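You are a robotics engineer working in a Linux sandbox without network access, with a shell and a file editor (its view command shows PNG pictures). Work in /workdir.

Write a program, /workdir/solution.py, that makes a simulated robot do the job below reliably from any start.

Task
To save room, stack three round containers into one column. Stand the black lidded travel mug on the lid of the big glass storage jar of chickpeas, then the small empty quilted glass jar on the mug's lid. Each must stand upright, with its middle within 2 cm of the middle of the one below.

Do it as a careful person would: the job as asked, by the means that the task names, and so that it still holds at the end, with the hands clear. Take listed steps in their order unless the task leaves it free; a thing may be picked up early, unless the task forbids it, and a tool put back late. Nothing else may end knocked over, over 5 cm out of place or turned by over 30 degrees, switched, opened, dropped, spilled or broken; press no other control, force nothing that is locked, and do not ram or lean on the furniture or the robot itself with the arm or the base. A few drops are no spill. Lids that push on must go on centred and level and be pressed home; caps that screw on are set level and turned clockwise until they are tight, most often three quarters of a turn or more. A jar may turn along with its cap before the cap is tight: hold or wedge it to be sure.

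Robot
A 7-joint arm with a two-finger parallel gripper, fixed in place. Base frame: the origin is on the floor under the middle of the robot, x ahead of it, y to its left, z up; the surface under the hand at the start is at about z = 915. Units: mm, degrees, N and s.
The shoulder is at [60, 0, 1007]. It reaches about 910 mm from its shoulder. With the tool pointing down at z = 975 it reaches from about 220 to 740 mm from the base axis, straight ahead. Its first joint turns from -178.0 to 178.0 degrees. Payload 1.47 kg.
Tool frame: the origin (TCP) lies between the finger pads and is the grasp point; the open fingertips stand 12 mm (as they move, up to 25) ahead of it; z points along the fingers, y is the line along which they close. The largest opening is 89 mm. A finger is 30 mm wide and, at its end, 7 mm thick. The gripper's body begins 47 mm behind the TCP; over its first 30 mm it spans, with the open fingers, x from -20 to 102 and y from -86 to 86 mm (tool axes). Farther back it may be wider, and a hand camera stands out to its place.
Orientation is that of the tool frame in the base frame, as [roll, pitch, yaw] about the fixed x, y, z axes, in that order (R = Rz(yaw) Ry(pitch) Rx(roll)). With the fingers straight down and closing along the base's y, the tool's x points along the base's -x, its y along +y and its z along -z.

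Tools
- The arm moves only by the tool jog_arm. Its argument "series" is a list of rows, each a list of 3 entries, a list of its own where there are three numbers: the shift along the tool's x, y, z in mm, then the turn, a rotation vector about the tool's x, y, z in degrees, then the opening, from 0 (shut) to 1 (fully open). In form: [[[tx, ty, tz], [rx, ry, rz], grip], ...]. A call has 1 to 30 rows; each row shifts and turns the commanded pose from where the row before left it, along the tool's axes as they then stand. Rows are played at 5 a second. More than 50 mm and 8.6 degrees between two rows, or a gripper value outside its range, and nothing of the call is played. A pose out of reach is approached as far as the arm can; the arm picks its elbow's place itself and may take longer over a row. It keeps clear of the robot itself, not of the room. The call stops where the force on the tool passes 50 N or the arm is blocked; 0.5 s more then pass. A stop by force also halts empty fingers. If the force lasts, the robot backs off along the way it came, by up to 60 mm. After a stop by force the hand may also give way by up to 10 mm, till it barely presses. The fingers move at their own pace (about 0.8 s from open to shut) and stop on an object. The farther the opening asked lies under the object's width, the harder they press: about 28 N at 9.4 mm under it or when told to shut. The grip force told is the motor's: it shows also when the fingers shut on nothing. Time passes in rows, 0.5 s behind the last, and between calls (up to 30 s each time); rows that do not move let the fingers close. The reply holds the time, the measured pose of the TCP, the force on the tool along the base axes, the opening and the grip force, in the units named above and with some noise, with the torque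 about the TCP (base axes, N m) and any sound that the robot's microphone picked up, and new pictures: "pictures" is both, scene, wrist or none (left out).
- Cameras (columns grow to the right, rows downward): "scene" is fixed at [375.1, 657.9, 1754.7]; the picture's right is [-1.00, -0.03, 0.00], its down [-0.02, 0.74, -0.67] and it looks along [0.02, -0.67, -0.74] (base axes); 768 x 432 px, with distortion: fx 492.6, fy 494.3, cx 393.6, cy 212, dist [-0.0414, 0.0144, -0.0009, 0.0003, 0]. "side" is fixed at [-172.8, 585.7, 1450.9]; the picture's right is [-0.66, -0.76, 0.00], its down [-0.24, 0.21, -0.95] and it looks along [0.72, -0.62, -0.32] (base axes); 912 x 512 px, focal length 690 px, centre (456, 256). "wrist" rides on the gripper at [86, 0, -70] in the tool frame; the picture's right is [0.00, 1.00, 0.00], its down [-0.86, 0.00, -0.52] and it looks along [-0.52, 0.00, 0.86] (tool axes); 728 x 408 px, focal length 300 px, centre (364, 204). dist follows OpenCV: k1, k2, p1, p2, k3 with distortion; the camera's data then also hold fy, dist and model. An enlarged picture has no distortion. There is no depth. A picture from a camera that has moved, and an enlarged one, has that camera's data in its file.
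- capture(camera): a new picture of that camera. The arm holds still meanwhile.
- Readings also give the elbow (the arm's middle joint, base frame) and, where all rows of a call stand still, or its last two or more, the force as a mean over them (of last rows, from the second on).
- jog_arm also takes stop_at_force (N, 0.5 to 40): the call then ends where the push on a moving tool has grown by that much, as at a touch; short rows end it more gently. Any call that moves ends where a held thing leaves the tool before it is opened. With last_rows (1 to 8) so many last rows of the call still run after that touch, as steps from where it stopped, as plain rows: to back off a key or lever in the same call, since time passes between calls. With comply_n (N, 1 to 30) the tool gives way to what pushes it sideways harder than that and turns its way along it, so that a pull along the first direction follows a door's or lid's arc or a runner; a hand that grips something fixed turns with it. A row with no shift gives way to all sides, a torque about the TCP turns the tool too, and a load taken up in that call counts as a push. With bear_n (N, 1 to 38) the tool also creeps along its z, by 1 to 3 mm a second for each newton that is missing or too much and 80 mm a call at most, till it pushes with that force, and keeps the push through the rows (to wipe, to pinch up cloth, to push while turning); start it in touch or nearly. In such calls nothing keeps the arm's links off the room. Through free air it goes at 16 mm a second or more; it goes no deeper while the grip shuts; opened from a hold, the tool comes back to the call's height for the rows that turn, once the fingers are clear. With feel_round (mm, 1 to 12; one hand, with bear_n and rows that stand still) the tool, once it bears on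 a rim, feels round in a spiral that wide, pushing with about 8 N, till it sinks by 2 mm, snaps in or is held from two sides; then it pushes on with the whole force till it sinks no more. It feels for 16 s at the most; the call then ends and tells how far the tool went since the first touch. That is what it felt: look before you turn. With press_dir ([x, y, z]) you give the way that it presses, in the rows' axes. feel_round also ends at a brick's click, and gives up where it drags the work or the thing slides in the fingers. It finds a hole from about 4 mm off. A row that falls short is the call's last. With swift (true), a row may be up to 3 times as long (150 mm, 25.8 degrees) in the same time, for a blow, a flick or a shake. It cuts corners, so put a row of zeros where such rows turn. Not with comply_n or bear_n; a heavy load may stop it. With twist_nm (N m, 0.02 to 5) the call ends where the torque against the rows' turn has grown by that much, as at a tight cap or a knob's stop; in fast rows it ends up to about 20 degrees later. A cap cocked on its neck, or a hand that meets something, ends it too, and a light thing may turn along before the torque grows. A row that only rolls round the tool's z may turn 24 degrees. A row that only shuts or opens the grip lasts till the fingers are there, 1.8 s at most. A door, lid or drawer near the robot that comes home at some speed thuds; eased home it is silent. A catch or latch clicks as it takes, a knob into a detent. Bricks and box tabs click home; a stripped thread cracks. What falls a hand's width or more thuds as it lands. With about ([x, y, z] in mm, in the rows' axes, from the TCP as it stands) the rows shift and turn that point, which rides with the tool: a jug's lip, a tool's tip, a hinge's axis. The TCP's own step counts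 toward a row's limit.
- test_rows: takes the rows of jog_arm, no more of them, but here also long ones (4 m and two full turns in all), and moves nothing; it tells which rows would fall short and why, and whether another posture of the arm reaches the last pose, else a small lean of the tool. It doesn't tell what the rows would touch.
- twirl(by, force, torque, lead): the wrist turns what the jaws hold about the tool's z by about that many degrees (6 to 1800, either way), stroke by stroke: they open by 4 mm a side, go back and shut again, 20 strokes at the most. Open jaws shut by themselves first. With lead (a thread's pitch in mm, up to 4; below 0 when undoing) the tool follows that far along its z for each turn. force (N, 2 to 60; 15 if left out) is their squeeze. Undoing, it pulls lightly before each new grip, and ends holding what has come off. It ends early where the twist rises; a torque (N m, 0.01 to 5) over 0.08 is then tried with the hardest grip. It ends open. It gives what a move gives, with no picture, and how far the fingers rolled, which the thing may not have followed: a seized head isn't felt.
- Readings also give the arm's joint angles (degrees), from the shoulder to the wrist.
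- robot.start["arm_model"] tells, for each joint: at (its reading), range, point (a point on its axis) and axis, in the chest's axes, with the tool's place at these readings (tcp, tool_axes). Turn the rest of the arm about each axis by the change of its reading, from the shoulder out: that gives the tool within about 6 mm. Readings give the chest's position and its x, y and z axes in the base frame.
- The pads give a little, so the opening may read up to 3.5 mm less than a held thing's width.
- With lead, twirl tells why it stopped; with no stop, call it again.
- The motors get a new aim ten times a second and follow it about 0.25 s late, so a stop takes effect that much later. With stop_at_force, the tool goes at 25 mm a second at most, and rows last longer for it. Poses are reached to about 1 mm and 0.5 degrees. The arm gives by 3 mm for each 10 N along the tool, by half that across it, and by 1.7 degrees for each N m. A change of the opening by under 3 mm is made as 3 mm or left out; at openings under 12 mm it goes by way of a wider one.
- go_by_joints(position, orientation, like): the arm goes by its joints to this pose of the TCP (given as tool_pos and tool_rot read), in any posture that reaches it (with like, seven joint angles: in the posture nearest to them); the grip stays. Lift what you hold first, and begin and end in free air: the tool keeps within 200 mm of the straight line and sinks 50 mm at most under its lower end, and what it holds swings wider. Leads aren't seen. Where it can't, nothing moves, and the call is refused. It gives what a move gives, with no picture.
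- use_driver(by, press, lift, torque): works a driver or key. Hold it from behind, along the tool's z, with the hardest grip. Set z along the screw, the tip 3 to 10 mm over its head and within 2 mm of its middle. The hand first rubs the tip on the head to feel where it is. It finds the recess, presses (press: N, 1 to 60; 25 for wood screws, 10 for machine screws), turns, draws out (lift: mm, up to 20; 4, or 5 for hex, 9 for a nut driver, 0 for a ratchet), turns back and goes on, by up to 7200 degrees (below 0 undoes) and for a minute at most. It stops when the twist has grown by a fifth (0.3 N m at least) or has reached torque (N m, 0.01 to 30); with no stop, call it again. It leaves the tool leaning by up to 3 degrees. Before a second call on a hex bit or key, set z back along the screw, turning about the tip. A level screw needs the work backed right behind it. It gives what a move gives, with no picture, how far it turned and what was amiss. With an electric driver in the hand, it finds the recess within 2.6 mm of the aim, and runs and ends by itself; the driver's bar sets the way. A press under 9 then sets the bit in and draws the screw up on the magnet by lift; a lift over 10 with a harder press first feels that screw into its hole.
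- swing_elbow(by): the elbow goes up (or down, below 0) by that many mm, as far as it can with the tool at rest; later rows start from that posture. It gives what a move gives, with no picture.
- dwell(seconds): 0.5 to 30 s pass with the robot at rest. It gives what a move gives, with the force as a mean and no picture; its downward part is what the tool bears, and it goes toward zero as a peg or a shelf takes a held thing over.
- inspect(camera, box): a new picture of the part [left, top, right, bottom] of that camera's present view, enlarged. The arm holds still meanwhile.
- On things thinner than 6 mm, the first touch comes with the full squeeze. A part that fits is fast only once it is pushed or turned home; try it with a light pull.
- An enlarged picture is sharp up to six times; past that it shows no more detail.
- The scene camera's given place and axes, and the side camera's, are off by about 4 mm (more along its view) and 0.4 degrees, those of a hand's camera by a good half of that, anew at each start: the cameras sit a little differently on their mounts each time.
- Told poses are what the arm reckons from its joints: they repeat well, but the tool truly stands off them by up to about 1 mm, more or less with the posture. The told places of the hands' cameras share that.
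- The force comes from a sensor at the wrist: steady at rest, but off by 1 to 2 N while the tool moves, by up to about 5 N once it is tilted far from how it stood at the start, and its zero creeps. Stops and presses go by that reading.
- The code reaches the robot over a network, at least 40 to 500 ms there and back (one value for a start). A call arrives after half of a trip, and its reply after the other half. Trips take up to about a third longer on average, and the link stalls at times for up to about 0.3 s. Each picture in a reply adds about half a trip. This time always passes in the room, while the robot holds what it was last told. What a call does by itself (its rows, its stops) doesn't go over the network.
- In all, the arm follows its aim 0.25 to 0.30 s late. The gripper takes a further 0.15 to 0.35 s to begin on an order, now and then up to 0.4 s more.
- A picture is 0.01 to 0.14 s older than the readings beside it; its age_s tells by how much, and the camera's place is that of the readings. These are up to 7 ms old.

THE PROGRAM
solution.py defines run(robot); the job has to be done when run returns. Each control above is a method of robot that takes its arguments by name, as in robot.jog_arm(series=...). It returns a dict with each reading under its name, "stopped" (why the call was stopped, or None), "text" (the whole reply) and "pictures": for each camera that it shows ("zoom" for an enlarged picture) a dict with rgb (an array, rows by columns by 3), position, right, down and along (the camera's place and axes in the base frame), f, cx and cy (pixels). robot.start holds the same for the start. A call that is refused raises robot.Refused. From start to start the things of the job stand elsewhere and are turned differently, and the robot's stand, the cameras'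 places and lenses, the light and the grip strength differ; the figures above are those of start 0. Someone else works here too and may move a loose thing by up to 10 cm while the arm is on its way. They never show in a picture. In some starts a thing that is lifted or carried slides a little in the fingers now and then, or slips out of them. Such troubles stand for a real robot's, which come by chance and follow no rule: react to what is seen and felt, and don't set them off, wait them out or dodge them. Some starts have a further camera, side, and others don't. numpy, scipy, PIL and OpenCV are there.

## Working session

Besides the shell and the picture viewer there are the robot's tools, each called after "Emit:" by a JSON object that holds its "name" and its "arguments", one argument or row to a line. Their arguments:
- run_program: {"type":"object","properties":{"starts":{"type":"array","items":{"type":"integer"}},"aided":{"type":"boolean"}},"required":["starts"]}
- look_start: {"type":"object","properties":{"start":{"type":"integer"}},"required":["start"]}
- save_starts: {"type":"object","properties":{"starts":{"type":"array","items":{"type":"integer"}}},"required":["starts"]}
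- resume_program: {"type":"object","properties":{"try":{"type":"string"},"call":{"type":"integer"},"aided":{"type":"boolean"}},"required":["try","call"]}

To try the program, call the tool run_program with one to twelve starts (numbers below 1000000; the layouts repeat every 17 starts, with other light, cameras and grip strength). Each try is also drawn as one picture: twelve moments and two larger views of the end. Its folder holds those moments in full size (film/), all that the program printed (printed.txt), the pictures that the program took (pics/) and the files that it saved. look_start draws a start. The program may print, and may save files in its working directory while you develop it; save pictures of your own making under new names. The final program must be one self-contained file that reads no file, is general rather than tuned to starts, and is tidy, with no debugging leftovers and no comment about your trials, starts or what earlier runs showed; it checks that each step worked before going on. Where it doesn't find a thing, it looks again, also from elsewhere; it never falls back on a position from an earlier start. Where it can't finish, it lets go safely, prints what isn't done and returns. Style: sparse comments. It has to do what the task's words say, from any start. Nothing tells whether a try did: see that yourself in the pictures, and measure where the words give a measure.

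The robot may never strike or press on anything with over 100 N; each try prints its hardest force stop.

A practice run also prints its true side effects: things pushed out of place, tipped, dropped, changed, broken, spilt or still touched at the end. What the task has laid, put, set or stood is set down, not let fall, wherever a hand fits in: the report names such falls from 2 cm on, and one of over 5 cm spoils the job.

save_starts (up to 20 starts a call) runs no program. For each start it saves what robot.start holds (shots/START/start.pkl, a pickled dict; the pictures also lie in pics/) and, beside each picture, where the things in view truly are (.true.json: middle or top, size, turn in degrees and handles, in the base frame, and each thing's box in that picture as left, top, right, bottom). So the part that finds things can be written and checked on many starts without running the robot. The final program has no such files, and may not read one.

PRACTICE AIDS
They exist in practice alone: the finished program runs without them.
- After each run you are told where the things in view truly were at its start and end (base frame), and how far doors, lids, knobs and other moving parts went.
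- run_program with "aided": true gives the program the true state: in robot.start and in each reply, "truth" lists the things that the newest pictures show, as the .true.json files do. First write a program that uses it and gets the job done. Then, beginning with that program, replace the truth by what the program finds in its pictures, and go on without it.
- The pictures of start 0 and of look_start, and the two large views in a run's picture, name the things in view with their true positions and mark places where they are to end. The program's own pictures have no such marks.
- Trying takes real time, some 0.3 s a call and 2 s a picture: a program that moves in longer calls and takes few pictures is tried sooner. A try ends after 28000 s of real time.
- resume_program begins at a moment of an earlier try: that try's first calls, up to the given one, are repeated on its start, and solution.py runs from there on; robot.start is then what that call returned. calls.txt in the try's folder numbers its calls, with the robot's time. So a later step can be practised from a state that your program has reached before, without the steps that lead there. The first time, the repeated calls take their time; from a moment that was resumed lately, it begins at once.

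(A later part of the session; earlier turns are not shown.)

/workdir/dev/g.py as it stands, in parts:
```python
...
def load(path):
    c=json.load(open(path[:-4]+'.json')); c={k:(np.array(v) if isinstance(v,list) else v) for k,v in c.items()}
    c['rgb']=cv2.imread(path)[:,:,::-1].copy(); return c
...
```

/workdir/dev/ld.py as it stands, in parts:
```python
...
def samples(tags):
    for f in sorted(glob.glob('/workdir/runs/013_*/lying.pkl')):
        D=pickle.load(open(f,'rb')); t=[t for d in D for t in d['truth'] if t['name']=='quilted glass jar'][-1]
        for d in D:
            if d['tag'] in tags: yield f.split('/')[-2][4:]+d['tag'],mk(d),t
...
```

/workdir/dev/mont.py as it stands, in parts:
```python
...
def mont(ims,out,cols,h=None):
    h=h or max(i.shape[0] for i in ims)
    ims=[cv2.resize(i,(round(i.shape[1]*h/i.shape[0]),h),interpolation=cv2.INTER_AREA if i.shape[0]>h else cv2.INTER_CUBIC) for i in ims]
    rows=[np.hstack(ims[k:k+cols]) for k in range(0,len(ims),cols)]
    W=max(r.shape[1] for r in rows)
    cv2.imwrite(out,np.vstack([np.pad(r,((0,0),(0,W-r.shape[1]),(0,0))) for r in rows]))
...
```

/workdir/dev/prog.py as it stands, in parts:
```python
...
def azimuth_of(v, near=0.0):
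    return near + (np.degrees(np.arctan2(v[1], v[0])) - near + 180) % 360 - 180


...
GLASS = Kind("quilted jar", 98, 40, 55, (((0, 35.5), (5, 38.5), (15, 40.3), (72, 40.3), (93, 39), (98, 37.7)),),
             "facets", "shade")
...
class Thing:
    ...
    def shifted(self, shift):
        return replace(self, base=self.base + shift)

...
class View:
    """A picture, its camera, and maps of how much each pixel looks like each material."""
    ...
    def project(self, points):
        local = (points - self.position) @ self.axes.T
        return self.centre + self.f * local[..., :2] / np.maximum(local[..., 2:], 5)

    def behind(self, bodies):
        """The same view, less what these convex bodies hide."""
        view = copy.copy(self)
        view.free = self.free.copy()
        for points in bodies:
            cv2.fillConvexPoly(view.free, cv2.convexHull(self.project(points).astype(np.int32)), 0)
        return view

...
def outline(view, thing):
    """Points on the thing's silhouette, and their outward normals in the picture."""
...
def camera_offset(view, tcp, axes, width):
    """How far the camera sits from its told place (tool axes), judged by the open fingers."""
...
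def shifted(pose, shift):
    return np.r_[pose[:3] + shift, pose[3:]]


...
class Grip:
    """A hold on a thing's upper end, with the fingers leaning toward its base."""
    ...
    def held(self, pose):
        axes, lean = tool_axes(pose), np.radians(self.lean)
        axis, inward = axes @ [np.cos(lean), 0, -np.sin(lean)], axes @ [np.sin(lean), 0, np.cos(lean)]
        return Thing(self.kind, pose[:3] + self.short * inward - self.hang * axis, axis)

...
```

```bash
cd /workdir; sed -n 420,1000p dev/prog.py
```

```text
        axis, inward = axes @ [np.cos(lean), 0, -np.sin(lean)], axes @ [np.sin(lean), 0, np.cos(lean)]
        return Thing(self.kind, pose[:3] + self.short * inward - self.hang * axis, axis)

    def balls(self):
        lean, radius = np.radians(self.lean), self.kind.radius
        return [(-t * np.cos(lean), 0, t * np.sin(lean), radius) for t in np.linspace(0, self.hang - 20, 4)]


# The mug is taken from the side, below its lid, which is wider than its body and only pushed on.
GRIPS = {MUG: [Grip(MUG, 0, 3)], GLASS: [Grip(GLASS, lean) for lean in (50, 45, 55, 40, 60, 35, 65, 70)]}


@dataclass
class Plan:
    grip: Grip
    side: float  # +1 where the hand points left of the way out from the shoulder, else -1
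    route: list  # poses from the travelling height down toward the thing
    grasp: np.ndarray
    cost: float

    @property
    def lifted(self):
        return at_height(self.grasp, min(self.grasp[2] + 130, self.route[0][2]))


def plans(thing, support, cruise):
    """Ways to take a thing; a lying one is stood up in the hand on the way back."""
    kind, outward = thing.kind, radial(thing.middle)
    inward = np.copysign(1, radial(support.top) - outward)
    if thing.upright:
        for (rank, grip), swing in itertools.product(enumerate(GRIPS[kind]), range(-90, 91, 5)):
            grasp = grip.pose(thing, outward + swing)
            height = max(cruise, grip.hover(support))
            high = drawn_in(at_height(backed(grasp, 100), height), 560)
            side = np.sign(swing) or inward
            cost = 3 * rank + 0.4 * abs(swing) + 0.5 * strain(grasp) + 15 * (side != inward)
            yield Plan(grip, side, [high], grasp, cost)
        return
    for lean, swing, near in itertools.product((8, 12, 16, 20, 25), range(-45, 46, 15), (-90, 90)):
        grip, bearing = Grip(kind, lean, 5), outward + swing
        grasp = grip.pose(thing, bearing + near)
        height = max(cruise + 30, grip.hover(support))
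        spot = (SHOULDER + 420 * level(bearing))[:2]
        route = [np.r_[spot, height, lean, bearing], np.r_[spot, 1300, 60, bearing],
                 np.r_[spot, 1130, 90, bearing], np.r_[spot, 1130, 90, grasp[4]]]
        cost = abs(grip.hang - 0.62 * kind.height) + 0.2 * abs(swing) + 0.1 * abs(grasp[4] - bearing)
        yield Plan(grip, inward, route, grasp, cost)


# The arm

class Arm:
    def __init__(self, robot):
        self.robot, self.opening, self.held_width = robot, 1.0, None
        self.offset, self.offset_score = np.zeros(3), 0.3
        start = robot.start
        self.note(start, radial(np.array(start["tool_pos"])) - start["joint angles"][6])

    def note(self, reply, heading):
        self.axes = Rotation.from_euler("xyz", reply["tool_rot"], degrees=True).as_matrix()
        pitch = np.degrees(np.arctan2(-self.axes[2, 2], self.axes[2, 0]))
        self.pose = np.r_[reply["tool_pos"], pitch, azimuth_of(self.axes[:, 1], heading - 90) + 90]
        self.width, self.force = reply["width"], reply["force"]
        if self.held_width and self.width < self.held_width - 8:
            self.held_width = None
            raise Retry("it slipped out of the fingers")

    def rows(self, poses):
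        rows, position, axes = [], self.pose[:3], self.axes
        for pose in poses:
            turn = Rotation.from_matrix(axes.T @ tool_axes(pose)).as_rotvec(degrees=True)
            rows.append([((pose[:3] - position) @ axes).tolist(), turn.tolist(), self.opening])
            position, axes = pose[:3], tool_axes(pose)
        return rows

    def reaches(self, poses):
        rows = self.rows(path([self.pose, *poses], 300, 45)[:30])
        return "would fall short" not in self.robot.test_rows(series=rows)["text"]

    def move(self, target, step=30, **stops):
        """Go straight toward a pose; tell whether nothing stopped the arm."""
        for _ in range(3):
            poses = path([self.pose, target], step)
            reply = self.robot.jog_arm(series=self.rows(poses[:30]), pictures="none", **stops)
            self.note(reply, (self.pose[4] + poses[:30][-1][4]) / 2)
            if reply["stopped"] or len(poses) <= 30:
                return not reply["stopped"]
        return False

    def go(self, target, step=30, **stops):
        if not self.move(target, step, **stops) or np.linalg.norm((self.pose - target)[:3]) > 6:
            raise Retry("the arm was stopped on its way")

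    def fingers(self, opening):
        self.opening, self.held_width = opening, None
        reply = self.robot.jog_arm(series=[[[0, 0, 0], [0, 0, 0], opening]] * 3, pictures="none")
        self.note(reply, self.pose[4])

    def unfold(self, pose):
        """Turn the camera outward and take a posture with the elbow up."""
        self.move(np.r_[self.pose[:2], max(self.pose[2], 1280), 90, 0])
        self.move(pose)
        orientation = Rotation.from_matrix(tool_axes(pose)).as_euler("xyz", degrees=True)
        try:
            self.note(self.robot.go_by_joints(position=pose[:3].tolist(), orientation=orientation.tolist(),
                                              like=[0, -50, 0, 110, 0, 75, 0]), pose[4])
        except self.robot.Refused:
            pass

    def look(self, calibrate=False):
        picture = self.robot.capture(camera="wrist")["pictures"]["wrist"]
        if calibrate:
            offset, score = camera_offset(View(picture), self.pose[:3], self.axes, self.width)
            if score > self.offset_score:
                self.offset, self.offset_score = offset, score
        finger = np.array([(x, self.width / 2 + y, z) for x in (-18, 18)
                           for y, z in ((-2, 15), (11, 15), (-3, -30), (22, -30), (-15, -47), (45, -47))])
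        fingers = [self.pose[:3] + (finger * [1, side, 1]) @ self.axes.T for side in (-1, 1)]
        return View(picture, self.axes @ self.offset).behind(fingers)


# The job

class Job:
    def __init__(self, robot):
        self.arm = Arm(robot)
        self.known = {}
        self.plan = None
        self.way_out = []

    @property
    def cruise(self):
        return max([1330] + [thing.top[2] + 50 for thing in self.known.values()])

    def others(self, kind):
        return [thing for thing in self.known.values() if thing.kind is not kind and thing.upright]

    def look(self, kind, height, calibrate=False):
        """A view for finding a thing at this height, less the other things that may hide it."""
        things = [thing for thing in self.others(kind) if thing.top[2] > height + 10]
        if self.arm.held_width:
            things.append(self.plan.grip.held(self.arm.pose))
        bodies = [thing.rings(((0, thing.kind.profile[0][1]), *thing.kind.profile), 24, 2) for thing in things]
        return self.arm.look(calibrate).behind(bodies)

    def track(self, thing):
        """The thing as seen now near its supposed place, or None."""
        seen = refit(self.look(thing.kind, thing.base[2]), thing)
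        return seen if seen.score > 0.27 else None

    def find(self, kind, height, may_lie=False):
        """Look for a thing from here, then over its last place, then from elsewhere."""
        points = [np.r_[spot, height] for spot in LOOKOUTS]
        if kind in self.known:
            points.insert(0, self.known.pop(kind).middle)
        cruise, found = max(self.cruise, self.arm.pose[2]), []
        for point in [None, *points]:
            if point is not None:
                self.arm.move(drawn_in(aimed(point, cruise, 45), 540))
            thing = search(self.look(kind, height, calibrate=True), kind, height, may_lie)
            found += [thing] if thing else []
            if thing and thing.score > 0.47:
                break
        if not found:
            raise Stuck(f"the {kind.name} was not found")
        self.known[kind] = best(found)
        return self.known[kind]

    def choose_plan(self, thing, support):
        obstacles = [other for other in self.others(thing.kind) if apart(other.base, thing.middle) > 45]
        ranked = []
        for plan in plans(thing, support, self.cruise):
            way_in = [*plan.route, backed(plan.grasp, 100), plan.grasp]
            laden = np.vstack([plan.grip.balls(), HAND])
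            gap = min(clearance(way_in, HAND, obstacles),
                      clearance([plan.grasp, plan.lifted, *plan.route[::-1]], laden, obstacles))
            if gap > -2:
                ranked.append((plan.cost + 3 * max(25 - gap, 0), plan, way_in))
        can_place, refusals = {}, 0
        for _, plan, way_in in sorted(ranked, key=lambda entry: entry[0]):
            hold = plan.grip, plan.side
            if hold not in can_place:
                rest = plan.grip.resting(support, plan.side)
                can_place[hold] = self.arm.reaches([at_height(rest, plan.grip.hover(support)), rest, backed(rest, 75)])
            if can_place[hold]:
                if self.arm.reaches([*way_in, plan.lifted]):
                    return plan
                refusals += 1
                if refusals > 60:
                    break
        raise Retry("no free way leads to it")

    def withdraw(self, step=30):
        while self.way_out:
            self.arm.go(self.way_out[-1], step)
            self.way_out.pop()

    def pick(self, thing, support):
        plan = self.plan = self.choose_plan(thing, support)
        self.arm.move(at_height(self.arm.pose, max(self.arm.pose[2], self.cruise)))
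        for pose in plan.route:
            self.arm.go(pose)
            self.way_out.append(pose)
        self.way_out.append(backed(plan.grasp, 100))
        for distance, slack in (100, 14), (60, 3.5):
            self.arm.go(backed(plan.grasp, distance))
            seen = self.track(thing)
            if seen is None or apart(seen.top, thing.top) > slack:
                raise Retry("it is no longer where it was seen")
            thing = self.known[thing.kind] = seen
            plan.grasp = plan.grip.pose(thing, plan.grasp[4])
        self.arm.go(plan.grasp, step=10, stop_at_force=5)
        unladen = self.arm.force[2]
        self.arm.fingers(0.0)
        if not 73 < self.arm.width < 85:
            raise Retry("the fingers did not close on it")
        self.arm.held_width = self.arm.width
        self.way_out.pop()
        self.arm.go(plan.lifted, step=5)
        if unladen - self.arm.force[2] < 1.1:
            raise Stuck("cap only")
        self.withdraw()

    def sight(self, support):
        """Find the support again, looking past the held thing."""
        grip, kind, height = self.plan.grip, support.kind, support.base[2]
        for aside in 0.85, 0.85, 1.2, 0.85, 0.5, 0.85:
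            self.arm.move(aimed(support.top, grip.hover(support), grip.lean, -self.plan.side * aside))
            seen = self.track(support)
            if seen and apart(seen.base, support.base) < 12:
                self.known[kind] = seen
                return seen
            support = search(self.look(kind, height), kind, height) or support
        raise Retry(f"the {kind.name} is not in sight")

    def set_down(self, rest):
        """Lower the held thing until it touches; it may have slid down in the fingers."""
        self.arm.move(shifted(rest, 24 * UP), step=4, stop_at_force=4)
        expected = rest[2]
        for _ in range(5):
            if self.arm.move(shifted(rest, -8 * UP), step=0.8, stop_at_force=3):
                break
            if abs(self.arm.pose[2] - expected) < 2:
                return True
            expected = self.arm.pose[2]
        return False

    def release(self):
        self.arm.fingers(1.0)
        self.arm.move(backed(self.arm.pose, 75), step=10)

    def place(self, support):
        """Stand the held thing on the support; return it as seen afterwards."""
        grip = self.plan.grip
        for _ in range(3):
            support = self.sight(support)
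            rest = grip.resting(support, self.plan.side)
            self.arm.go(at_height(rest, grip.hover(support)))
            self.way_out = [self.arm.pose]
            if self.set_down(rest):
                break
            self.withdraw()
        else:
            raise Retry("it found no footing")
        self.way_out = []
        thing = self.known[grip.kind] = Thing(grip.kind, support.top, UP)
        self.release()
        seen = self.track(thing)
        self.arm.move(aimed(thing.base, self.cruise, 35))
        seen = seen or self.track(thing) or search(self.look(grip.kind, thing.base[2]), grip.kind, thing.base[2])
        if not seen:
            raise Retry(f"it is not seen on the {support.kind.name}")
        self.known[grip.kind] = seen
        return seen

    def free_hand(self):
        """Put back what is still held, open, and rise to the travelling height."""
        try:
            if self.arm.held_width:
                self.withdraw()
                for pose in [*self.plan.route, self.plan.lifted]:
                    self.arm.move(pose)
                self.way_out = list(self.plan.route)
                self.set_down(self.plan.grasp)
                self.release()
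        except Retry:
            pass
        if self.arm.opening < 1:
            self.arm.fingers(1.0)
        while self.way_out:
            self.arm.move(self.way_out.pop(), step=20)
        if self.arm.pose[2] < self.cruise - 10:
            self.arm.move(at_height(self.arm.pose, self.cruise))

    def stack(self, kind, below, height):
        thing = None
        for _ in range(ATTEMPTS):
            try:
                support = self.find(below, height)
                self.pick(thing or self.find(kind, COUNTER, may_lie=True), support)
                thing = self.place(support)
                miss = apart(thing.base, self.known[below].base)
                print(f"The {kind.name} stands {miss:.0f} mm off the middle of the {below.name}.")
                if miss < CENTRED:
                    return
            except Retry as reason:
                print(f"The {kind.name}: {reason}.")
                thing = None
                self.free_hand()
        if thing is None or miss > ALLOWED - 3:
            raise Stuck("every attempt failed")


def run(robot):
    job = Job(robot)
    steps = [(MUG, JAR, COUNTER), (GLASS, MUG, COUNTER + JAR.height)]
    try:
        job.arm.unfold(np.array([350.0, 0.0, job.cruise, 46.0, 0.0]))
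        while steps:
            job.stack(*steps[0])
            steps.pop(0)
    except (Stuck, robot.Refused) as reason:
        job.free_hand()
        for kind, below, _ in steps:
            print(f"Not done: the {kind.name} is not on the {below.name} ({reason}).")
        return
    job.arm.move(drawn_in(np.r_[job.arm.pose[:3], 45, job.arm.pose[4]], 250))
    print("The column stands.")
```

```bash
cd /workdir; cat dev/wrap.py dev/ed.py dev/show.py dev/s2.py dev/v1.py dev/ld.py dev/t9.py dev/exp.py dev/slips.py dev/lying.py
```

```text
import time,sys,pickle,inspect,traceback,importlib
sys.path.insert(0,'/workdir/dev')
import numpy as np
import prog
class Proxy:
    def __init__(s,r):
        s._r=r; s.t0=time.time(); s.start=r.start; s.Refused=r.Refused; s.log=[('start',dict(r.start))]; s.truth={t['name']:t for t in r.start.get('truth',[])}
    def __getattr__(s,n):
        f=getattr(s._r,n)
        def call(**kw):
            st=[fr.function for fr in inspect.stack(0)[1:7] if fr.filename.endswith(('prog.py','sab.py')) and fr.function not in('run','stack','look','move','go')]
            if len(s.log)>900 or time.time()-s.t0>900: raise SystemExit('watchdog')
            r=f(**kw); s.log.append(('/'.join(st[::-1]) or n,dict(r)))
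            for t in r.get('truth',[]): s.truth[t['name']]=t
            return r
        return call
def run(robot,hook=None):
    p=Proxy(robot)
    if hook: hook(prog,p)
    try: prog.run(p)
    finally: pickle.dump(p.log,open('out.pkl','wb'))
s=open('/workdir/dev/prog.py').read()
def rep(a,b,n=1):
    global s
    assert s.count(a)==n,(a,s.count(a))
    s=s.replace(a,b)
def between(a,b,new):
    global s
    assert s.count(a)==1,(a,s.count(a))
    i=s.index(a); j=s.index(b,i+1) if b else len(s)
    s=s[:i]+new+s[j:]
def save(): open('/workdir/dev/prog.py','w').write(s)
import sys,pickle
d=sys.argv[1]; a=int(sys.argv[2]) if len(sys.argv)>2 else 0; b=int(sys.argv[3]) if len(sys.argv)>3 else 999
for k,(tag,r) in enumerate(pickle.load(open(d+'/out.pkl','rb'))):
    if not a<=k<=b: continue
    tr={t['name'][0]:(tuple(int(x) for x in t['centre']),t.get('tilt')) for t in r.get('truth',[]) if t['name'] in ('travel mug','glass storage jar','quilted glass jar')}
    trs=' '.join(f'{k}{v[0]}{v[1]}' for k,v in tr.items()).replace(', ',',')
    if 'tool_pos' not in r: print(k,tag,'PIC' if r.get('pictures') else r['text'][:90].replace('\n',' '),trs); continue
    extra=[l for l in r['text'].split('\n') if not l.startswith(('t:','tool_','force','moment','width','grasp','joint','elbow','chest','mean'))]
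    print(k,f"{tag:6} {r['t']:5.1f}",r['tool_pos'],r['force'],r['width'],r['grasp_force'],trs,[e[:60] for e in extra] or "")
import sys,pickle,numpy as np
from scipy.spatial.transform import Rotation as R
np.set_printoptions(precision=0,suppress=True)
for k,(t,r) in enumerate(pickle.load(open(sys.argv[1]+'/out.pkl','rb'))):
    if not int(sys.argv[2])<=k<=int(sys.argv[3]) or 'tool_pos' not in r: continue
    A=R.from_euler('xyz',r['tool_rot'],degrees=True).as_matrix(); T=r['truth']
    m=[x for x in T if x['name']=='travel mug']; l=[x for x in T if x['name']=='lid' and x['size'][0]<90]
    f=lambda x: x and f"{(np.array(x[0]['centre'])-r['tool_pos'])@A} z{x[0]['centre'][2]:.0f} t{x[0]['tilt']}"
    print(k,t[:7],f"{r['t']:.0f}",np.array(r['tool_pos']),r['force'],r['width'],f(m),f(l),r.get('heard') or '',(r['stopped'] or '')[:40])
import pickle,sys,cv2,numpy as np
from mont import mont
ims=[]
for a in sys.argv[2:]:
    d,k=a.split(':'); log=pickle.load(open(f'../runs/{d}/out.pkl','rb'))
    for kk in k.split(','):
        p=log[int(kk)][1]['pictures']; im=(p.get('wrist') or p.get('zoom') or p.get('scene'))['rgb'][...,::-1].copy()
        cv2.putText(im,f'{d}:{kk}',(5,15),0,.5,(0,0,255),1); ims.append(im)
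mont(ims,'/tmp/v.png',int(sys.argv[1]))
import pickle,glob,numpy as np, prog as P, cv2
from prog import *
np.set_printoptions(precision=1,suppress=True,linewidth=200)
def mk(d):
    finger=np.array([(x,d['width']/2+y,z) for x in(-18,18) for y,z in((-2,15),(11,15),(-3,-30),(22,-30),(-15,-47),(45,-47))])
    b=[d['pose'][:3]+(finger*[1,s,1])@d['axes'].T for s in(-1,1)]
    for k in JAR,MUG: b.append(Thing(k,d['known'][k.name],UP).rings(((0,k.profile[0][1]),*k.profile),24,2))
    return View(d['pic'],d['offset']).behind(b)
def samples(tags):
    for f in sorted(glob.glob('/workdir/runs/013_*/lying.pkl')):
        D=pickle.load(open(f,'rb')); t=[t for d in D for t in d['truth'] if t['name']=='quilted glass jar'][-1]
        for d in D:
            if d['tag'] in tags: yield f.split('/')[-2][4:]+d['tag'],mk(d),t
def old():
    for e in pickle.load(open('/workdir/runs/012_start66/vis.pkl','rb')):
        if e['truth']['tilt']>20 and e['k']<80:
            v=View(e['pic'],e['pos']-np.array(e['pic']['position'])); v.free=e['free'].astype(np.float32); yield f"66:{e['k']}",v,e['truth']
if __name__=='__main__':
    from mont import mont
    ims=[]
    for n,v,t in [*samples(('far','over')),*old()]:
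        G=guesses(v,GLASS,955,[level(a) for a in range(0,360,20)])
        print(n,t['tilt'],[(round(apart(g.middle,np.array(t['centre']))),round(float(g.score),2)) for g in G])
        if 'over' not in n: ims.append(np.dstack([v.facets*255]*3).astype(np.uint8)); cv2.circle(ims[-1],v.project(np.array(t['centre'])).astype(int),40,(0,0,255))
    mont(ims[:12],'/tmp/v.png',3,290)
from ld import *
for n,v,t in [*samples(('far','over','over59')),*old()]:
    G=guesses(v,GLASS,955,[level(a) for a in range(0,180,12)]); U=guesses(v,GLASS,964,[UP])
    c=np.array(t['centre']); f=lambda G:[(round(apart(r.middle,c)),round(float(g.score),2),round(float(r.score),2),round(float(np.sqrt(g.score*max(r.score,0))),2)) for g in G for r in [refit(v,g,21)]]
    print(n,t['tilt'],f(G),'|',f(U)[:2])
import sys
sys.path.insert(0,'/workdir/dev')
import numpy as np, prog
from prog import *
def jog(a,target,step,**kw):
    r=a.robot.jog_arm(series=a.rows(path([a.pose,target],step)[:30]),pictures='scene',**kw); a.note(r,a.pose[4])
    print(r['t'],r['tool_pos'],r['force'],r['width'],r['grasp_force'],r.get('heard'),(r['stopped'] or '')[:70],[(t['name'][0],[int(c) for c in t['centre']],t.get('tilt')) for t in r['truth'] if t['name'] in('travel mug','lid','quilted glass jar') and np.hypot(t['centre'][0]-a.pose[0],t['centre'][1]-a.pose[1])<200])
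    return r
import sys,pickle
sys.path.insert(0,'/workdir/dev')
import numpy as np, prog, wrap
from prog import *
def run(robot,lean=50,short=0,squeeze=None,cycles=8,kind=GLASS):
    robot=wrap.Proxy(robot); job=Job(robot); a=job.arm
    name='quilted glass jar' if kind is GLASS else 'travel mug'
    prog.GRIPS[kind]=[Grip(kind,lean,short)]
    def th(k,n): return Thing(k,np.r_[robot.truth[n]['centre'][:2],COUNTER],UP)
    a.unfold(np.array([350.0,0,1330,46,0]))
    for k,n in (JAR,'glass storage jar'),(MUG,'travel mug'),(GLASS,'quilted glass jar'): job.known[k]=th(k,n)
    try: plan=job.choose_plan(job.known[kind],Thing(MUG,job.known[JAR].top,UP) if kind is GLASS else job.known[JAR])
    except Retry: print('no plan'); return
    a.move(plan.route[0]); a.move(backed(plan.grasp,100)); a.look(True); robot.capture(camera='scene')
    home=job.known[kind].base; ev=[]; ws=[]
    for c in range(cycles):
        t=robot.truth[name]
        if t['tilt']>20 or apart(np.array(t['centre']),home)>110 or t['centre'][2]<900: break
        g=plan.grip.pose(th(kind,name),plan.grasp[4])
        a.move(backed(g,70))
        g=plan.grip.pose(th(kind,name),plan.grasp[4]); a.move(g,step=20)
        a.fingers(0.0 if squeeze is None else (79-squeeze)/89); a.held_width=a.width; f=robot.log[-1][1]['grasp_force']; ws.append(a.width)
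        c0=np.array(robot.truth[name]['centre'])-a.pose[:3]
        try:
            a.move(shifted(g,130*UP),step=5); (kind is GLASS or c<1) and robot.capture(camera='wrist')
            d=np.array(robot.truth[name]['centre'])-a.pose[:3]-c0
            if np.linalg.norm(d)>2.4: ev.append(f"c{c} slide {d.round()} t{robot.truth[name]['tilt']} w{a.width}")
            if d[2]<-80: ev.append('CAP '+str(robot.truth[name])); break
            a.move(shifted(g,(1-d[2])*UP),step=15)
        except Retry:
            z=a.pose[2]-g[2]; robot.dwell(seconds=1.5); t=robot.truth[name]
            d=np.array(t['centre'])-g[:3]
            ev.append(f"c{c} OUT at {z:.0f}: ahead {d@level(g[4]):.0f} aside {d@level(g[4]+90):.0f} tilt {t['tilt']}")
        a.fingers(1.0); a.move(backed(a.pose,70))
    pickle.dump(robot.log,open('out.pkl','wb'))
    print('force',f,'cycles',c+1,'width',min(ws),max(ws),ev)
import sys,pickle
sys.path.insert(0,'/workdir/dev')
import numpy as np
from prog import *
def run(robot):
    job=Job(robot); a=job.arm; data=[]
    a.unfold(np.array([350.0,0,1330,46,0]))
    jar=job.find(JAR,COUNTER); job.find(MUG,COUNTER); g=job.find(GLASS,COUNTER)
    rng=np.random.default_rng(int(robot.start['tool_pos'][0]*10))
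    def truth():
        r=robot.dwell(seconds=2.0); r=robot.capture(camera='scene')
        return [t for t in r['truth'] if t['name']=='quilted glass jar']
    for k in range(4):
        try:
            job.withdraw=lambda: None
            job.pick(g,Thing(MUG,jar.top,UP))
            p=shifted(job.plan.grasp,UP*rng.uniform(60,100)); p[3]+=rng.choice([-1,1])*(12+6*k)
            a.move(p)
        except Retry as e: print(e)
        a.fingers(1.0); job.way_out=[]
        t=truth(); print(t)
        a.move(at_height(a.pose,1330))
        if not t or t[0]['tilt']>45: break
        g=job.known[GLASS]=Thing(GLASS,np.r_[t[0]['centre'][:2],COUNTER],UP)
    else: return
    if not t: return
    def shot(tag,box=None):
        r=robot.inspect(camera='wrist',box=box) if box else robot.capture(camera='wrist')
        p=r['pictures']['zoom' if box else 'wrist']
        data.append(dict(tag=tag,pic=p,offset=a.axes@a.offset,pose=a.pose,axes=a.axes,width=a.width,truth=r['truth'],known={k.name:v.base for k,v in job.known.items()}))
        return View(p,a.axes@a.offset)
    c=np.array(t[0]['centre'])
    a.move(drawn_in(aimed(g.middle,1330,45),540)); shot('far')
    for box in [0,0,400,224],[328,0,728,224],[164,92,564,316]: shot('quad',box)
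    a.move(drawn_in(aimed(c,1330,45),540)); v=shot('over')
    u=np.clip(v.project(c),[91,51],[637,357])
    shot('zoom',[int(u[0]-91),int(u[1]-51),int(u[0]+91),int(u[1]+51)])
    a.move(drawn_in(aimed(c,1330,59),640)); v=shot('over59')
    u=np.clip(v.project(c),[91,51],[637,357])
    shot('zoom59',[int(u[0]-91),int(u[1]-51),int(u[0]+91),int(u[1]+51)])
    low=aimed(c,1100,59)
    if clearance([a.pose,low],HAND,job.others(GLASS))>10:
        a.move(low); shot('low')
    pickle.dump(data,open('lying.pkl','wb'))
```

View /workdir/start0/pics/000_scene.png

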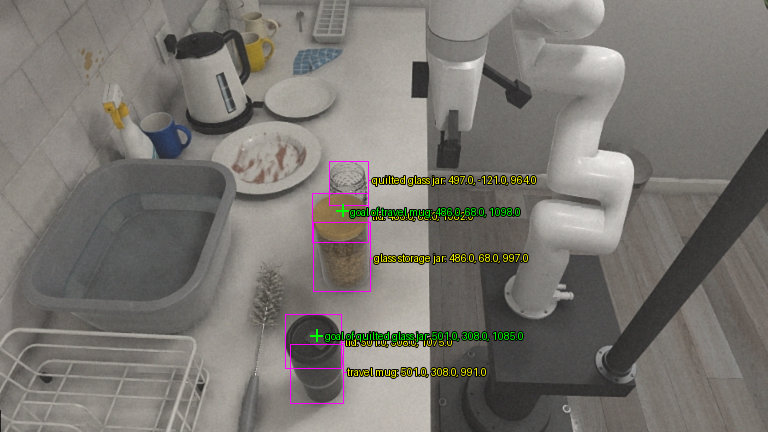

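```bash
cd /workdir; ls runs | cut -c1-3 | sort | uniq -c | tr '\n' ' '; for f in runs/01[3-6]_*/printed.txt runs/00[5-9]*/printed.txt runs/01[01]*/printed.txt; do if grep -q "cycles" $f; then echo $f $(grep cycles $f | cut -c1-420); fi; done
```

```text
      1 002       1 003       6 004      12 005       9 006       6 007      12 008       1 009       1 010       1 011      12 012      12 013       8 014       8 015      10 016       1 017       1 018       1 019       1 020 runs/014_start16/printed.txt force 27.5 cycles 8 ['c1 slide [ 4. -3. -32.] t0 w78.8', 'c7 OUT at 73: ahead 21 aside 2 tilt 0']
runs/014_start25/printed.txt force 27.4 cycles 8 ['c1 OUT at 84: ahead 5 aside -5 tilt 0', 'c3 slide [-0. -0. -6.] t1 w78.5', 'c6 slide [-0. -0. -6.] t1 w78.5']
runs/014_start3/printed.txt force 22.7 cycles 8 ['c0 slide [ 1. -1. -16.] t0 w78.8', 'c1 slide [ 0. 0. -8.] t2 w78.5', 'c4 slide [ 2. -1. -40.] t1 w78.8', 'maybe cap', 'c6 OUT at 100: ahead 107 aside -49 tilt 89']
runs/014_start30/printed.txt force 25.9 cycles 5 ['c3 OUT at 113: ahead 44 aside -116 tilt 89']
runs/014_start47/printed.txt force 27.8 cycles 8 ['c0 slide [ -1. 0. -20.] t0 w79.5', 'c1 slide [ -0. 1. -41.] t0 w78.8', 'maybe cap', 'c2 slide [ 4. 4. -35.] t7 w78.8', 'c3 slide [ -1. -1. -11.] t3 w78.5', 'c5 slide [-1. -0. -6.] t1 w78.5']
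runs/014_start62/printed.txt force 27.5 cycles 8 ['c1 slide [-1. -1. -7.] t2 w78.4', 'c2 slide [ 1. -1. -18.] t0 w78.4', 'c3 slide [-1. 0. -5.] t1 w78.4', 'c6 OUT at 55: ahead 12 aside 1 tilt 0', 'c7 slide [ 0. -1. -39.] t0 w78.8']
runs/014_start64/printed.txt force 27.6 cycles 8 ['c2 OUT at 67: ahead -1 aside -4 tilt 0', 'c4 slide [ 5. 4. -41.] t9 w78.8', 'maybe cap', 'c5 OUT at 60: ahead 5 aside 2 tilt 0']
runs/014_start66/printed.txt force 21.9 cycles 8 ['c0 OUT at 58: ahead 11 aside -3 tilt 0', 'c1 slide [-1. -0. -4.] t1 w78.3', 'c4 OUT at 55: ahead 12 aside 39 tilt 14', 'c5 slide [-0. 0. -4.] t0 w78.3']
runs/015_start16/printed.txt force 27.8 cycles 7 ['c1 slide [ 0. -0. -4.] t0 w79.2']
runs/015_start25/printed.txt force 27.2 cycles 2 ['c0 OUT at 130: ahead 119 aside 8 tilt 86']
runs/015_start3/printed.txt force 23.3 cycles 7 ['c0 slide [-1. 0. -3.] t0 w78.0']
runs/015_start30/printed.txt force 26.0 cycles 7 ['c1 slide [ 0. -0. -5.] t0 w79.1', 'c4 slide [-3. 1. -5.] t0 w77.3', 'c6 slide [-3. 1. -4.] t0 w77.3']
runs/015_start47/printed.txt force 28.2 cycles 7 ['c0 slide [ 0. 0. -6.] t0 w79.2', 'c1 slide [-1. 0. -3.] t0 w78.8', 'c3 slide [-1. 1. -6.] t0 w77.2', 'c5 slide [-0. 0. -6.] t0 w77.2']
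runs/015_start62/printed.txt force 27.6 cycles 7 ['c0 slide [ 1. 1. -5.] t1 w77.2', 'c2 slide [-3. 0. -6.] t0 w77.2', 'c6 slide [-3. -0. -5.] t0 w77.2']
runs/015_start64/printed.txt force 27.3 cycles 7 ['c0 slide [-1. -0. -4.] t0 w79.2', 'c1 slide [-0. 1. -5.] t0 w79.2', 'c3 slide [ 0. 0. -6.] t0 w78.8']
runs/015_start66/printed.txt force 21.9 cycles 7 ['c1 slide [ 1. 0. -5.] t0 w78.8', 'c2 slide [ 1. 0. -5.] t0 w79.2']
runs/016_start115/printed.txt force 27.2 cycles 5 width 77.9 79.2 ['c2 slide [ 0. -0. -3.] t0 w78.5']
runs/016_start16/printed.txt force 27.5 cycles 16 width 77.2 79.2 ['c8 OUT at 56: ahead 0 aside -1 tilt 0', 'c11 slide [ 1. -0. -21.] t0 w77.5']
runs/016_start25/printed.txt force 17.1 cycles 5 width 0.0 78.8 ['c1 slide [ 0. 0. -3.] t0 w78.8', 'c2 slide [-4. 3. -3.] t0 w77.2', 'c3 slide [ 1. -1. -4.] t0 w78.8', 'c4 slide [ -0. -0. -130.] t86 w0.0', "CAP {'name': 'travel mug', 'centre': [328.0, 62.0, 39.0], 'size': [80.0, 78.0, 153.0], 'yaw': -26.0, 'tilt': 86, 'foot_top_z': [-19.0, 96.0]}"]
runs/016_start3/printed.txt force 22.5 cycles 10 width 77.2 79.3 ['c1 slide [ 0. -1. -3.] t0 w78.5', 'c6 slide [-0. -1. -3.] t0 w78.8', 'c7 slide [ 0. 0. -3.] t0 w78.8']
runs/016_start30/printed.txt force 26.0 cycles 5 width 78.8 79.1 ['c2 slide [-0. 0. -3.] t0 w78.8', 'c3 slide [ 0. -0. -3.] t0 w78.8', 'c4 slide [ 1. 3. -130.] t0 w79.1', "CAP {'name': 'travel mug', 'centre': [384.0, 248.0, 991.0], 'size': [80.0, 78.0, 153.0], 'yaw': -19.0, 'tilt': 0, 'foot_top_z': [915.0, 1068.0]}"]
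runs/016_start47/printed.txt force 26.9 cycles 5 width 78.0 79.2 ['c1 slide [-0. 0. -3.] t0 w79.2', 'c2 slide [-5. 2. -4.] t0 w77.2']
runs/016_start62/printed.txt force 27.8 cycles 13 width 77.2 78.0 ['c0 slide [ 0. -1. -3.] t1 w77.2', 'c2 slide [ 0. -0. -4.] t0 w77.2', 'c5 slide [ 2. 1. -29.] t0 w77.2', 'c10 slide [ 2. 0. -24.] t0 w77.2', 'c12 slide [ 14. 6. -131.] t0 w79.2', "CAP {'name': 'travel mug', 'centre': [356.0, 371.0, 991.0], 'size': [80.0, 78.0, 153.0], 'yaw': -85.0, 'tilt': 0, 'foot_top_z': [915.0, 1068.0]}"]
runs/016_start64/printed.txt force 28.2 cycles 8 width 77.5 82.0 ['c6 slide [-0. 1. -2.] t0 w77.2', 'c7 slide [ 39. 152. -1058.] t86 w82.0', "CAP {'name': 'travel mug', 'centre': [377.0, 430.0, 39.0], 'size': [80.0, 78.0, 153.0], 'yaw': -40.0, 'tilt': 86, 'foot_top_z': [-16.0, 93.0]}"]
runs/016_start66/printed.txt force 22.3 cycles 16 width 77.7 79.2 ['c2 slide [-0. -1. -2.] t0 w78.8', 'c3 slide [-1. -0. -4.] t0 w78.8', 'c4 OUT at 76: ahead -1 aside 1 tilt 0', 'c8 OUT at 130: ahead 1 aside -2 tilt 0', 'c11 slide [ -2. -0. -21.] t1 w77.2', 'c15 slide [ 0. -0. -13.] t0 w77.2']
runs/016_start76/printed.txt force 24.3 cycles 16 width 77.2 78.8 ['c8 slide [-0. 1. -4.] t0 w77.2', 'c9 OUT at 130: ahead 5 aside 1 tilt 0', 'c10 OUT at 106: ahead 15 aside 5 tilt 0', 'c11 OUT at 43: ahead 0 aside 1 tilt 0', 'c14 OUT at 45: ahead 2 aside -1 tilt 0']
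```

```bash
cd /workdir; python3 - <<'E'
import pickle,glob,collections
c=collections.Counter()
for f in sorted(glob.glob('runs/01[2-6]_*/out.pkl')):
    for t,r in pickle.load(open(f,'rb')):
        if r.get('heard'): c[(str(r['heard'])[:100],'tool_pos' in r, bool(r.get('pictures')))]+=1
for k,v in c.items(): print(v,k)
L=pickle.load(open('runs/016_start76/out.pkl','rb'))
seen=set()
for t,r in L:
    k=tuple(r.keys())
    if k not in seen: seen.add(k); print(t,k)
E
```

```text
14 ('pop', True, False)
7 ('snap', True, False)
4 ('thud, thud', True, False)
1 ('thud', True, False)
start ('stopped', 'text', 't', 'tool_pos', 'tool_rot', 'force', 'moment', 'width', 'grasp_force', 'joint angles', 'elbow', 'chest position', 'chest axes', 'truth', 'pictures', 'arm_model')
unfold ('stopped', 'text', 't', 'tool_pos', 'tool_rot', 'force', 'moment', 'width', 'grasp_force', 'joint angles', 'elbow', "joints allow a turn about the tool's z of", 'chest position', 'chest axes', 'truth', 'pictures')
unfold ('stopped', 'text', 't', 'tool_pos', 'tool_rot', 'force', 'moment', 'width', 'grasp_force', 'joint angles', 'elbow', 'chest position', 'chest axes', 'truth', 'pictures')
choose_plan/reaches ('stopped', 'text', 'every row is in reach', 'truth', 'pictures')
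capture ('stopped', 'text', 'taken', 'truth', 'pictures')
fingers ('stopped', 'text', 't', 'tool_pos', 'tool_rot', 'force', 'mean force', 'moment', 'width', 'grasp_force', 'joint angles', 'elbow', "joints allow a turn about the tool's z of", 'chest position', 'chest axes', 'truth', 'pictures')
jog_arm ('stopped', 'text', 't', 'tool_pos', 'tool_rot', 'force', 'moment', 'width', 'grasp_force', 'joint angles', 'elbow', "joints allow a turn about the tool's z of", 'chest position', 'chest axes', 'heard', 'truth', 'pictures')
dwell ('stopped', 'text', 't', 'tool_pos', 'tool_rot', 'force', 'mean force', 'moment', 'width', 'grasp_force', 'joint angles', 'elbow', 'chest position', 'chest axes', 'truth', 'pictures')
fingers ('stopped', 'text', 't', 'tool_pos', 'tool_rot', 'force', 'mean force', 'moment', 'width', 'grasp_force', 'joint angles', 'elbow', "joints allow a turn about the tool's z of", 'chest position', 'chest axes', 'heard', 'truth', 'pictures')
jog_arm ('stopped', 'text', 't', 'tool_pos', 'tool_rot', 'force', 'moment', 'width', 'grasp_force', 'joint angles', 'elbow', "joints allow a turn about the tool's z of", 'chest position', 'chest axes', 'stopped in row 22', 'truth', 'pictures')
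jog_arm ('stopped', 'text', 't', 'tool_pos', 'tool_rot', 'force', 'moment', 'width', 'grasp_force', 'joint angles', 'elbow', "joints allow a turn about the tool's z of", 'chest position', 'chest axes', 'stopped in row 9', 'truth', 'pictures')
jog_arm ('stopped', 'text', 't', 'tool_pos', 'tool_rot', 'force', 'moment', 'width', 'grasp_force', 'joint angles', 'elbow', "joints allow a turn about the tool's z of", 'chest position', 'chest axes', 'stopped in row 10', 'truth', 'pictures')
```

```bash
cd /workdir/dev; cat > t10.py <<'E'
import pickle,glob,numpy as np,cv2
from prog import *
np.set_printoptions(precision=1,suppress=True,linewidth=200)
def inhand(pat='../runs/014_*'):
    for d in sorted(glob.glob(pat)):
        L=pickle.load(open(d+'/out.pkl','rb')); last=None; off=None
        for k,(t,r) in enumerate(L):
            if 'tool_pos' in r: last=r
            if r.get('pictures') and 'wrist' in r['pictures'] and k>0:
                A=Rotation.from_euler('xyz',last['tool_rot'],degrees=True).as_matrix(); p=np.array(last['tool_pos'])
                if last['width']>86:
                    off,_=camera_offset(View(r['pictures']['wrist']),p,A,last['width']); continue
                tr=[x for x in r['truth'] if x['name']=='quilted glass jar']
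                if not tr or last['width']<70: continue
                pose=np.r_[p,np.degrees(np.arctan2(-A[2,2],A[2,0])),azimuth_of(A[:,1])+90]
                finger=np.array([(x,last['width']/2+y,z) for x in(-18,18) for y,z in((-2,15),(11,15),(-3,-30),(22,-30),(-15,-47),(45,-47))])
                v=View(r['pictures']['wrist'],A@off).behind([p+(finger*[1,s,1])@A.T for s in(-1,1)])
                yield d[-7:]+':%d'%k,v,pose,tr[0]
if __name__=='__main__':
    from mont import mont
    ims=[]
    for n,v,pose,t in inhand():
        h=Grip(GLASS,round(pose[3])).held(pose); d=np.array(t['centre'])-h.middle
        print(n,pose[3].round(),d,t['tilt'])
        if d[2]<-15 or len(ims)<2:
            im=v.rgb.clip(0,255).astype(np.uint8)[...,::-1].copy()
            for th,c in (h,(0,0,255)),(h.shifted(d),(0,255,0)):
                for u in v.project(outline(v,th)[0]): cv2.circle(im,u.astype(int),1,c)
            cv2.putText(im,f'{n} {d}',(5,15),0,.5,(0,0,255),1); ims.append(im)
    mont(ims[:9],'/tmp/v.png',3,330)
E
python3 t10.py | awk 'NR%3==0' | head -30; cat mont.py
```

```text
import sys,cv2,numpy as np
def mont(ims,out,cols,h=None):
    h=h or max(i.shape[0] for i in ims)
    ims=[cv2.resize(i,(round(i.shape[1]*h/i.shape[0]),h),interpolation=cv2.INTER_AREA if i.shape[0]>h else cv2.INTER_CUBIC) for i in ims]
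    rows=[np.hstack(ims[k:k+cols]) for k in range(0,len(ims),cols)]
    W=max(r.shape[1] for r in rows)
    cv2.imwrite(out,np.vstack([np.pad(r,((0,0),(0,W-r.shape[1]),(0,0))) for r in rows]))
if __name__=='__main__':
    mont([cv2.imread(f) for f in sys.argv[4:]],sys.argv[1],int(sys.argv[2]),int(sys.argv[3]))Traceback (most recent call last):
  File "/workdir/dev/t10.py", line 22, in <module>
    for n,v,pose,t in inhand():
                      ~~~~~~^^
  File "/workdir/dev/t10.py", line 6, in inhand
    L=pickle.load(open(d+'/out.pkl','rb')); last=None; off=None
                  ~~~~^^^^^^^^^^^^^^^^^^^
FileNotFoundError: [Errno 2] No such file or directory: '../runs/014_start16/out.pkl'
```

View /tmp/v.png

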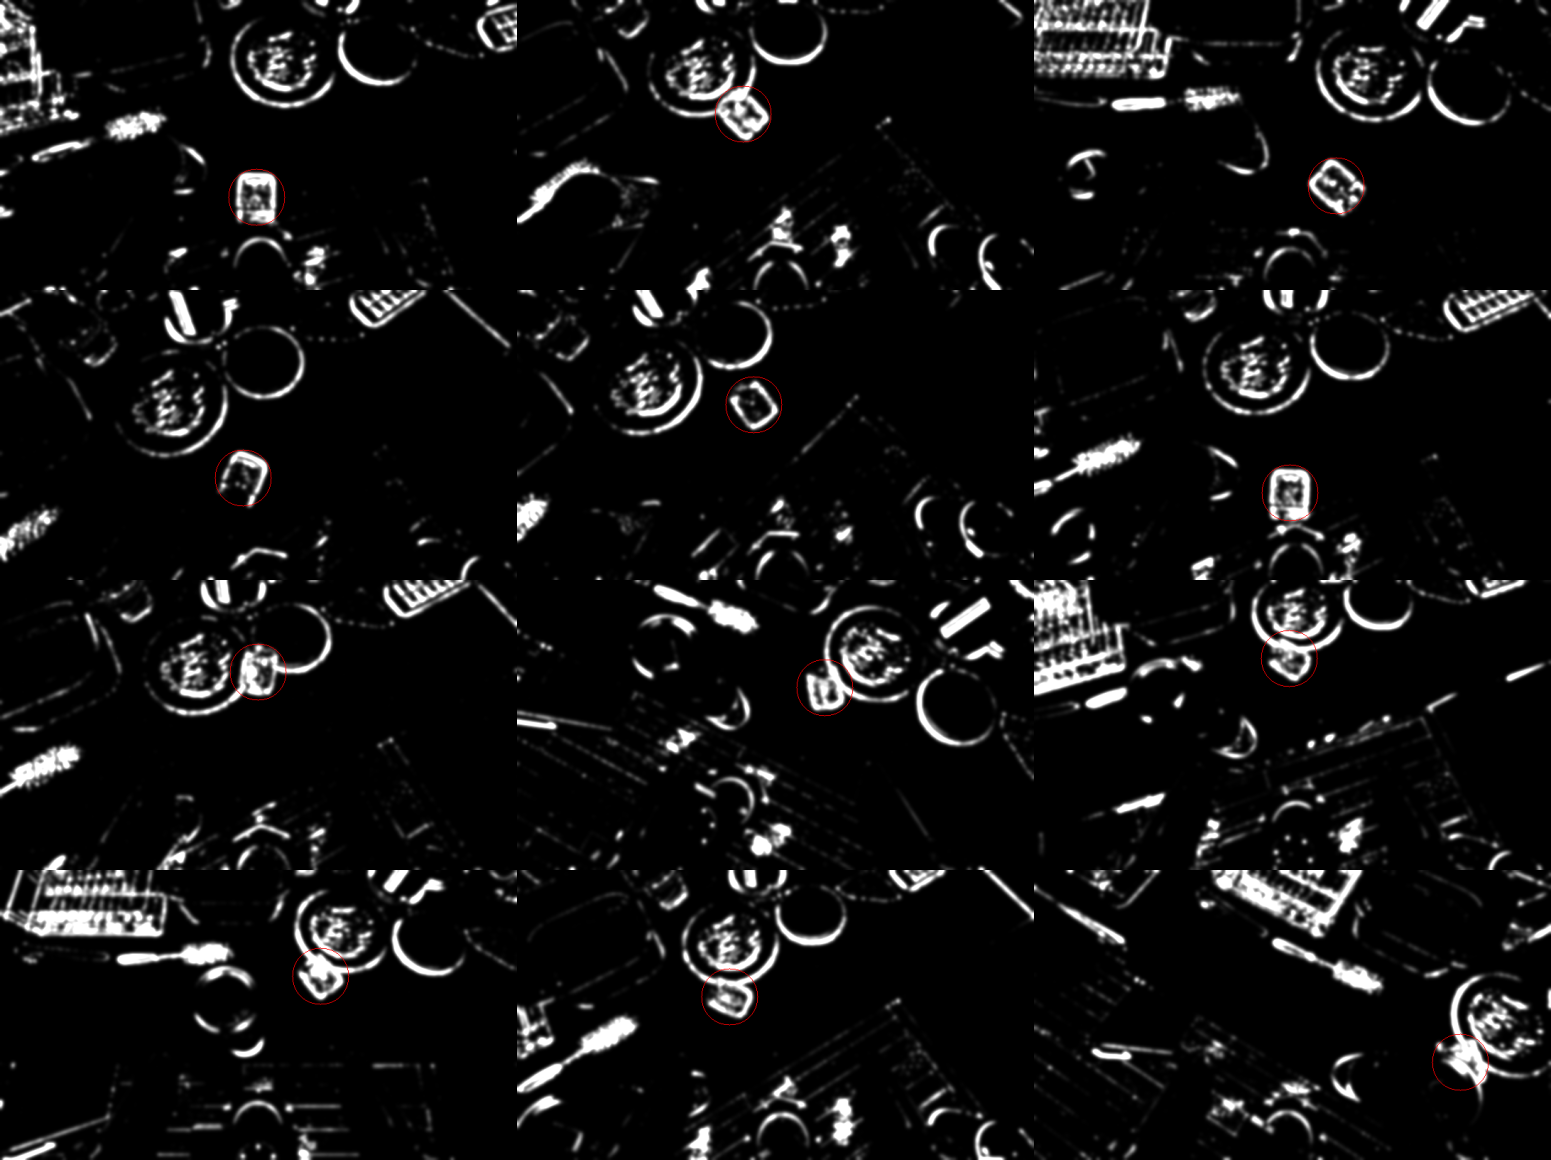

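```bash
cd /workdir/dev; cat > t11.py <<'E'
from ld import *
from mont import mont
ims=[]
for n,v,t in samples(('zoom59',)):
    print(n,t, v.f, v.centre)
    im=v.rgb.clip(0,255).astype(np.uint8)[...,::-1].copy(); cv2.putText(im,n,(5,15),0,.5,(0,0,255),1); ims.append(im)
mont(ims,'/tmp/v.png',3,300)
E
python3 t11.py
```

```text
start0zoom59 {'name': 'quilted glass jar', 'centre': [381.0, -86.0, 955.0], 'size': [81.0, 79.0, 98.0], 'yaw': -140.0, 'tilt': 89, 'foot_top_z': [912.0, 997.0]} 1199.4 [367.5 211.5]
start1zoom59 {'name': 'quilted glass jar', 'centre': [624.0, -316.0, 964.0], 'size': [81.0, 79.0, 98.0], 'yaw': 19.0, 'tilt': 75, 'foot_top_z': [910.0, 1018.0]} 1199.4 [363.5 203.5]
start10zoom59 {'name': 'quilted glass jar', 'centre': [461.0, -98.0, 955.0], 'size': [81.0, 79.0, 98.0], 'yaw': -42.0, 'tilt': 89, 'foot_top_z': [899.0, 1010.0]} 1199.4 [371.5 207.5]
start2zoom59 {'name': 'quilted glass jar', 'centre': [548.0, -299.0, 955.0], 'size': [81.0, 79.0, 98.0], 'yaw': -145.0, 'tilt': 89, 'foot_top_z': [903.0, 1006.0]} 1199.4 [363.5 207.5]
start3zoom59 {'name': 'quilted glass jar', 'centre': [567.0, -411.0, 955.0], 'size': [81.0, 79.0, 98.0], 'yaw': -98.0, 'tilt': 89, 'foot_top_z': [902.0, 1007.0]} 1199.4 [359.5 195.5]
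start7zoom59 {'name': 'quilted glass jar', 'centre': [423.0, -154.0, 955.0], 'size': [81.0, 79.0, 98.0], 'yaw': 68.0, 'tilt': 89, 'foot_top_z': [905.0, 1004.0]} 1199.4 [367.5 207.5]
start8zoom59 {'name': 'quilted glass jar', 'centre': [706.0, -331.0, 963.0], 'size': [81.0, 79.0, 98.0], 'yaw': 91.0, 'tilt': 77, 'foot_top_z': [903.0, 1022.0]} 1199.4 [367.5 339.5]
```

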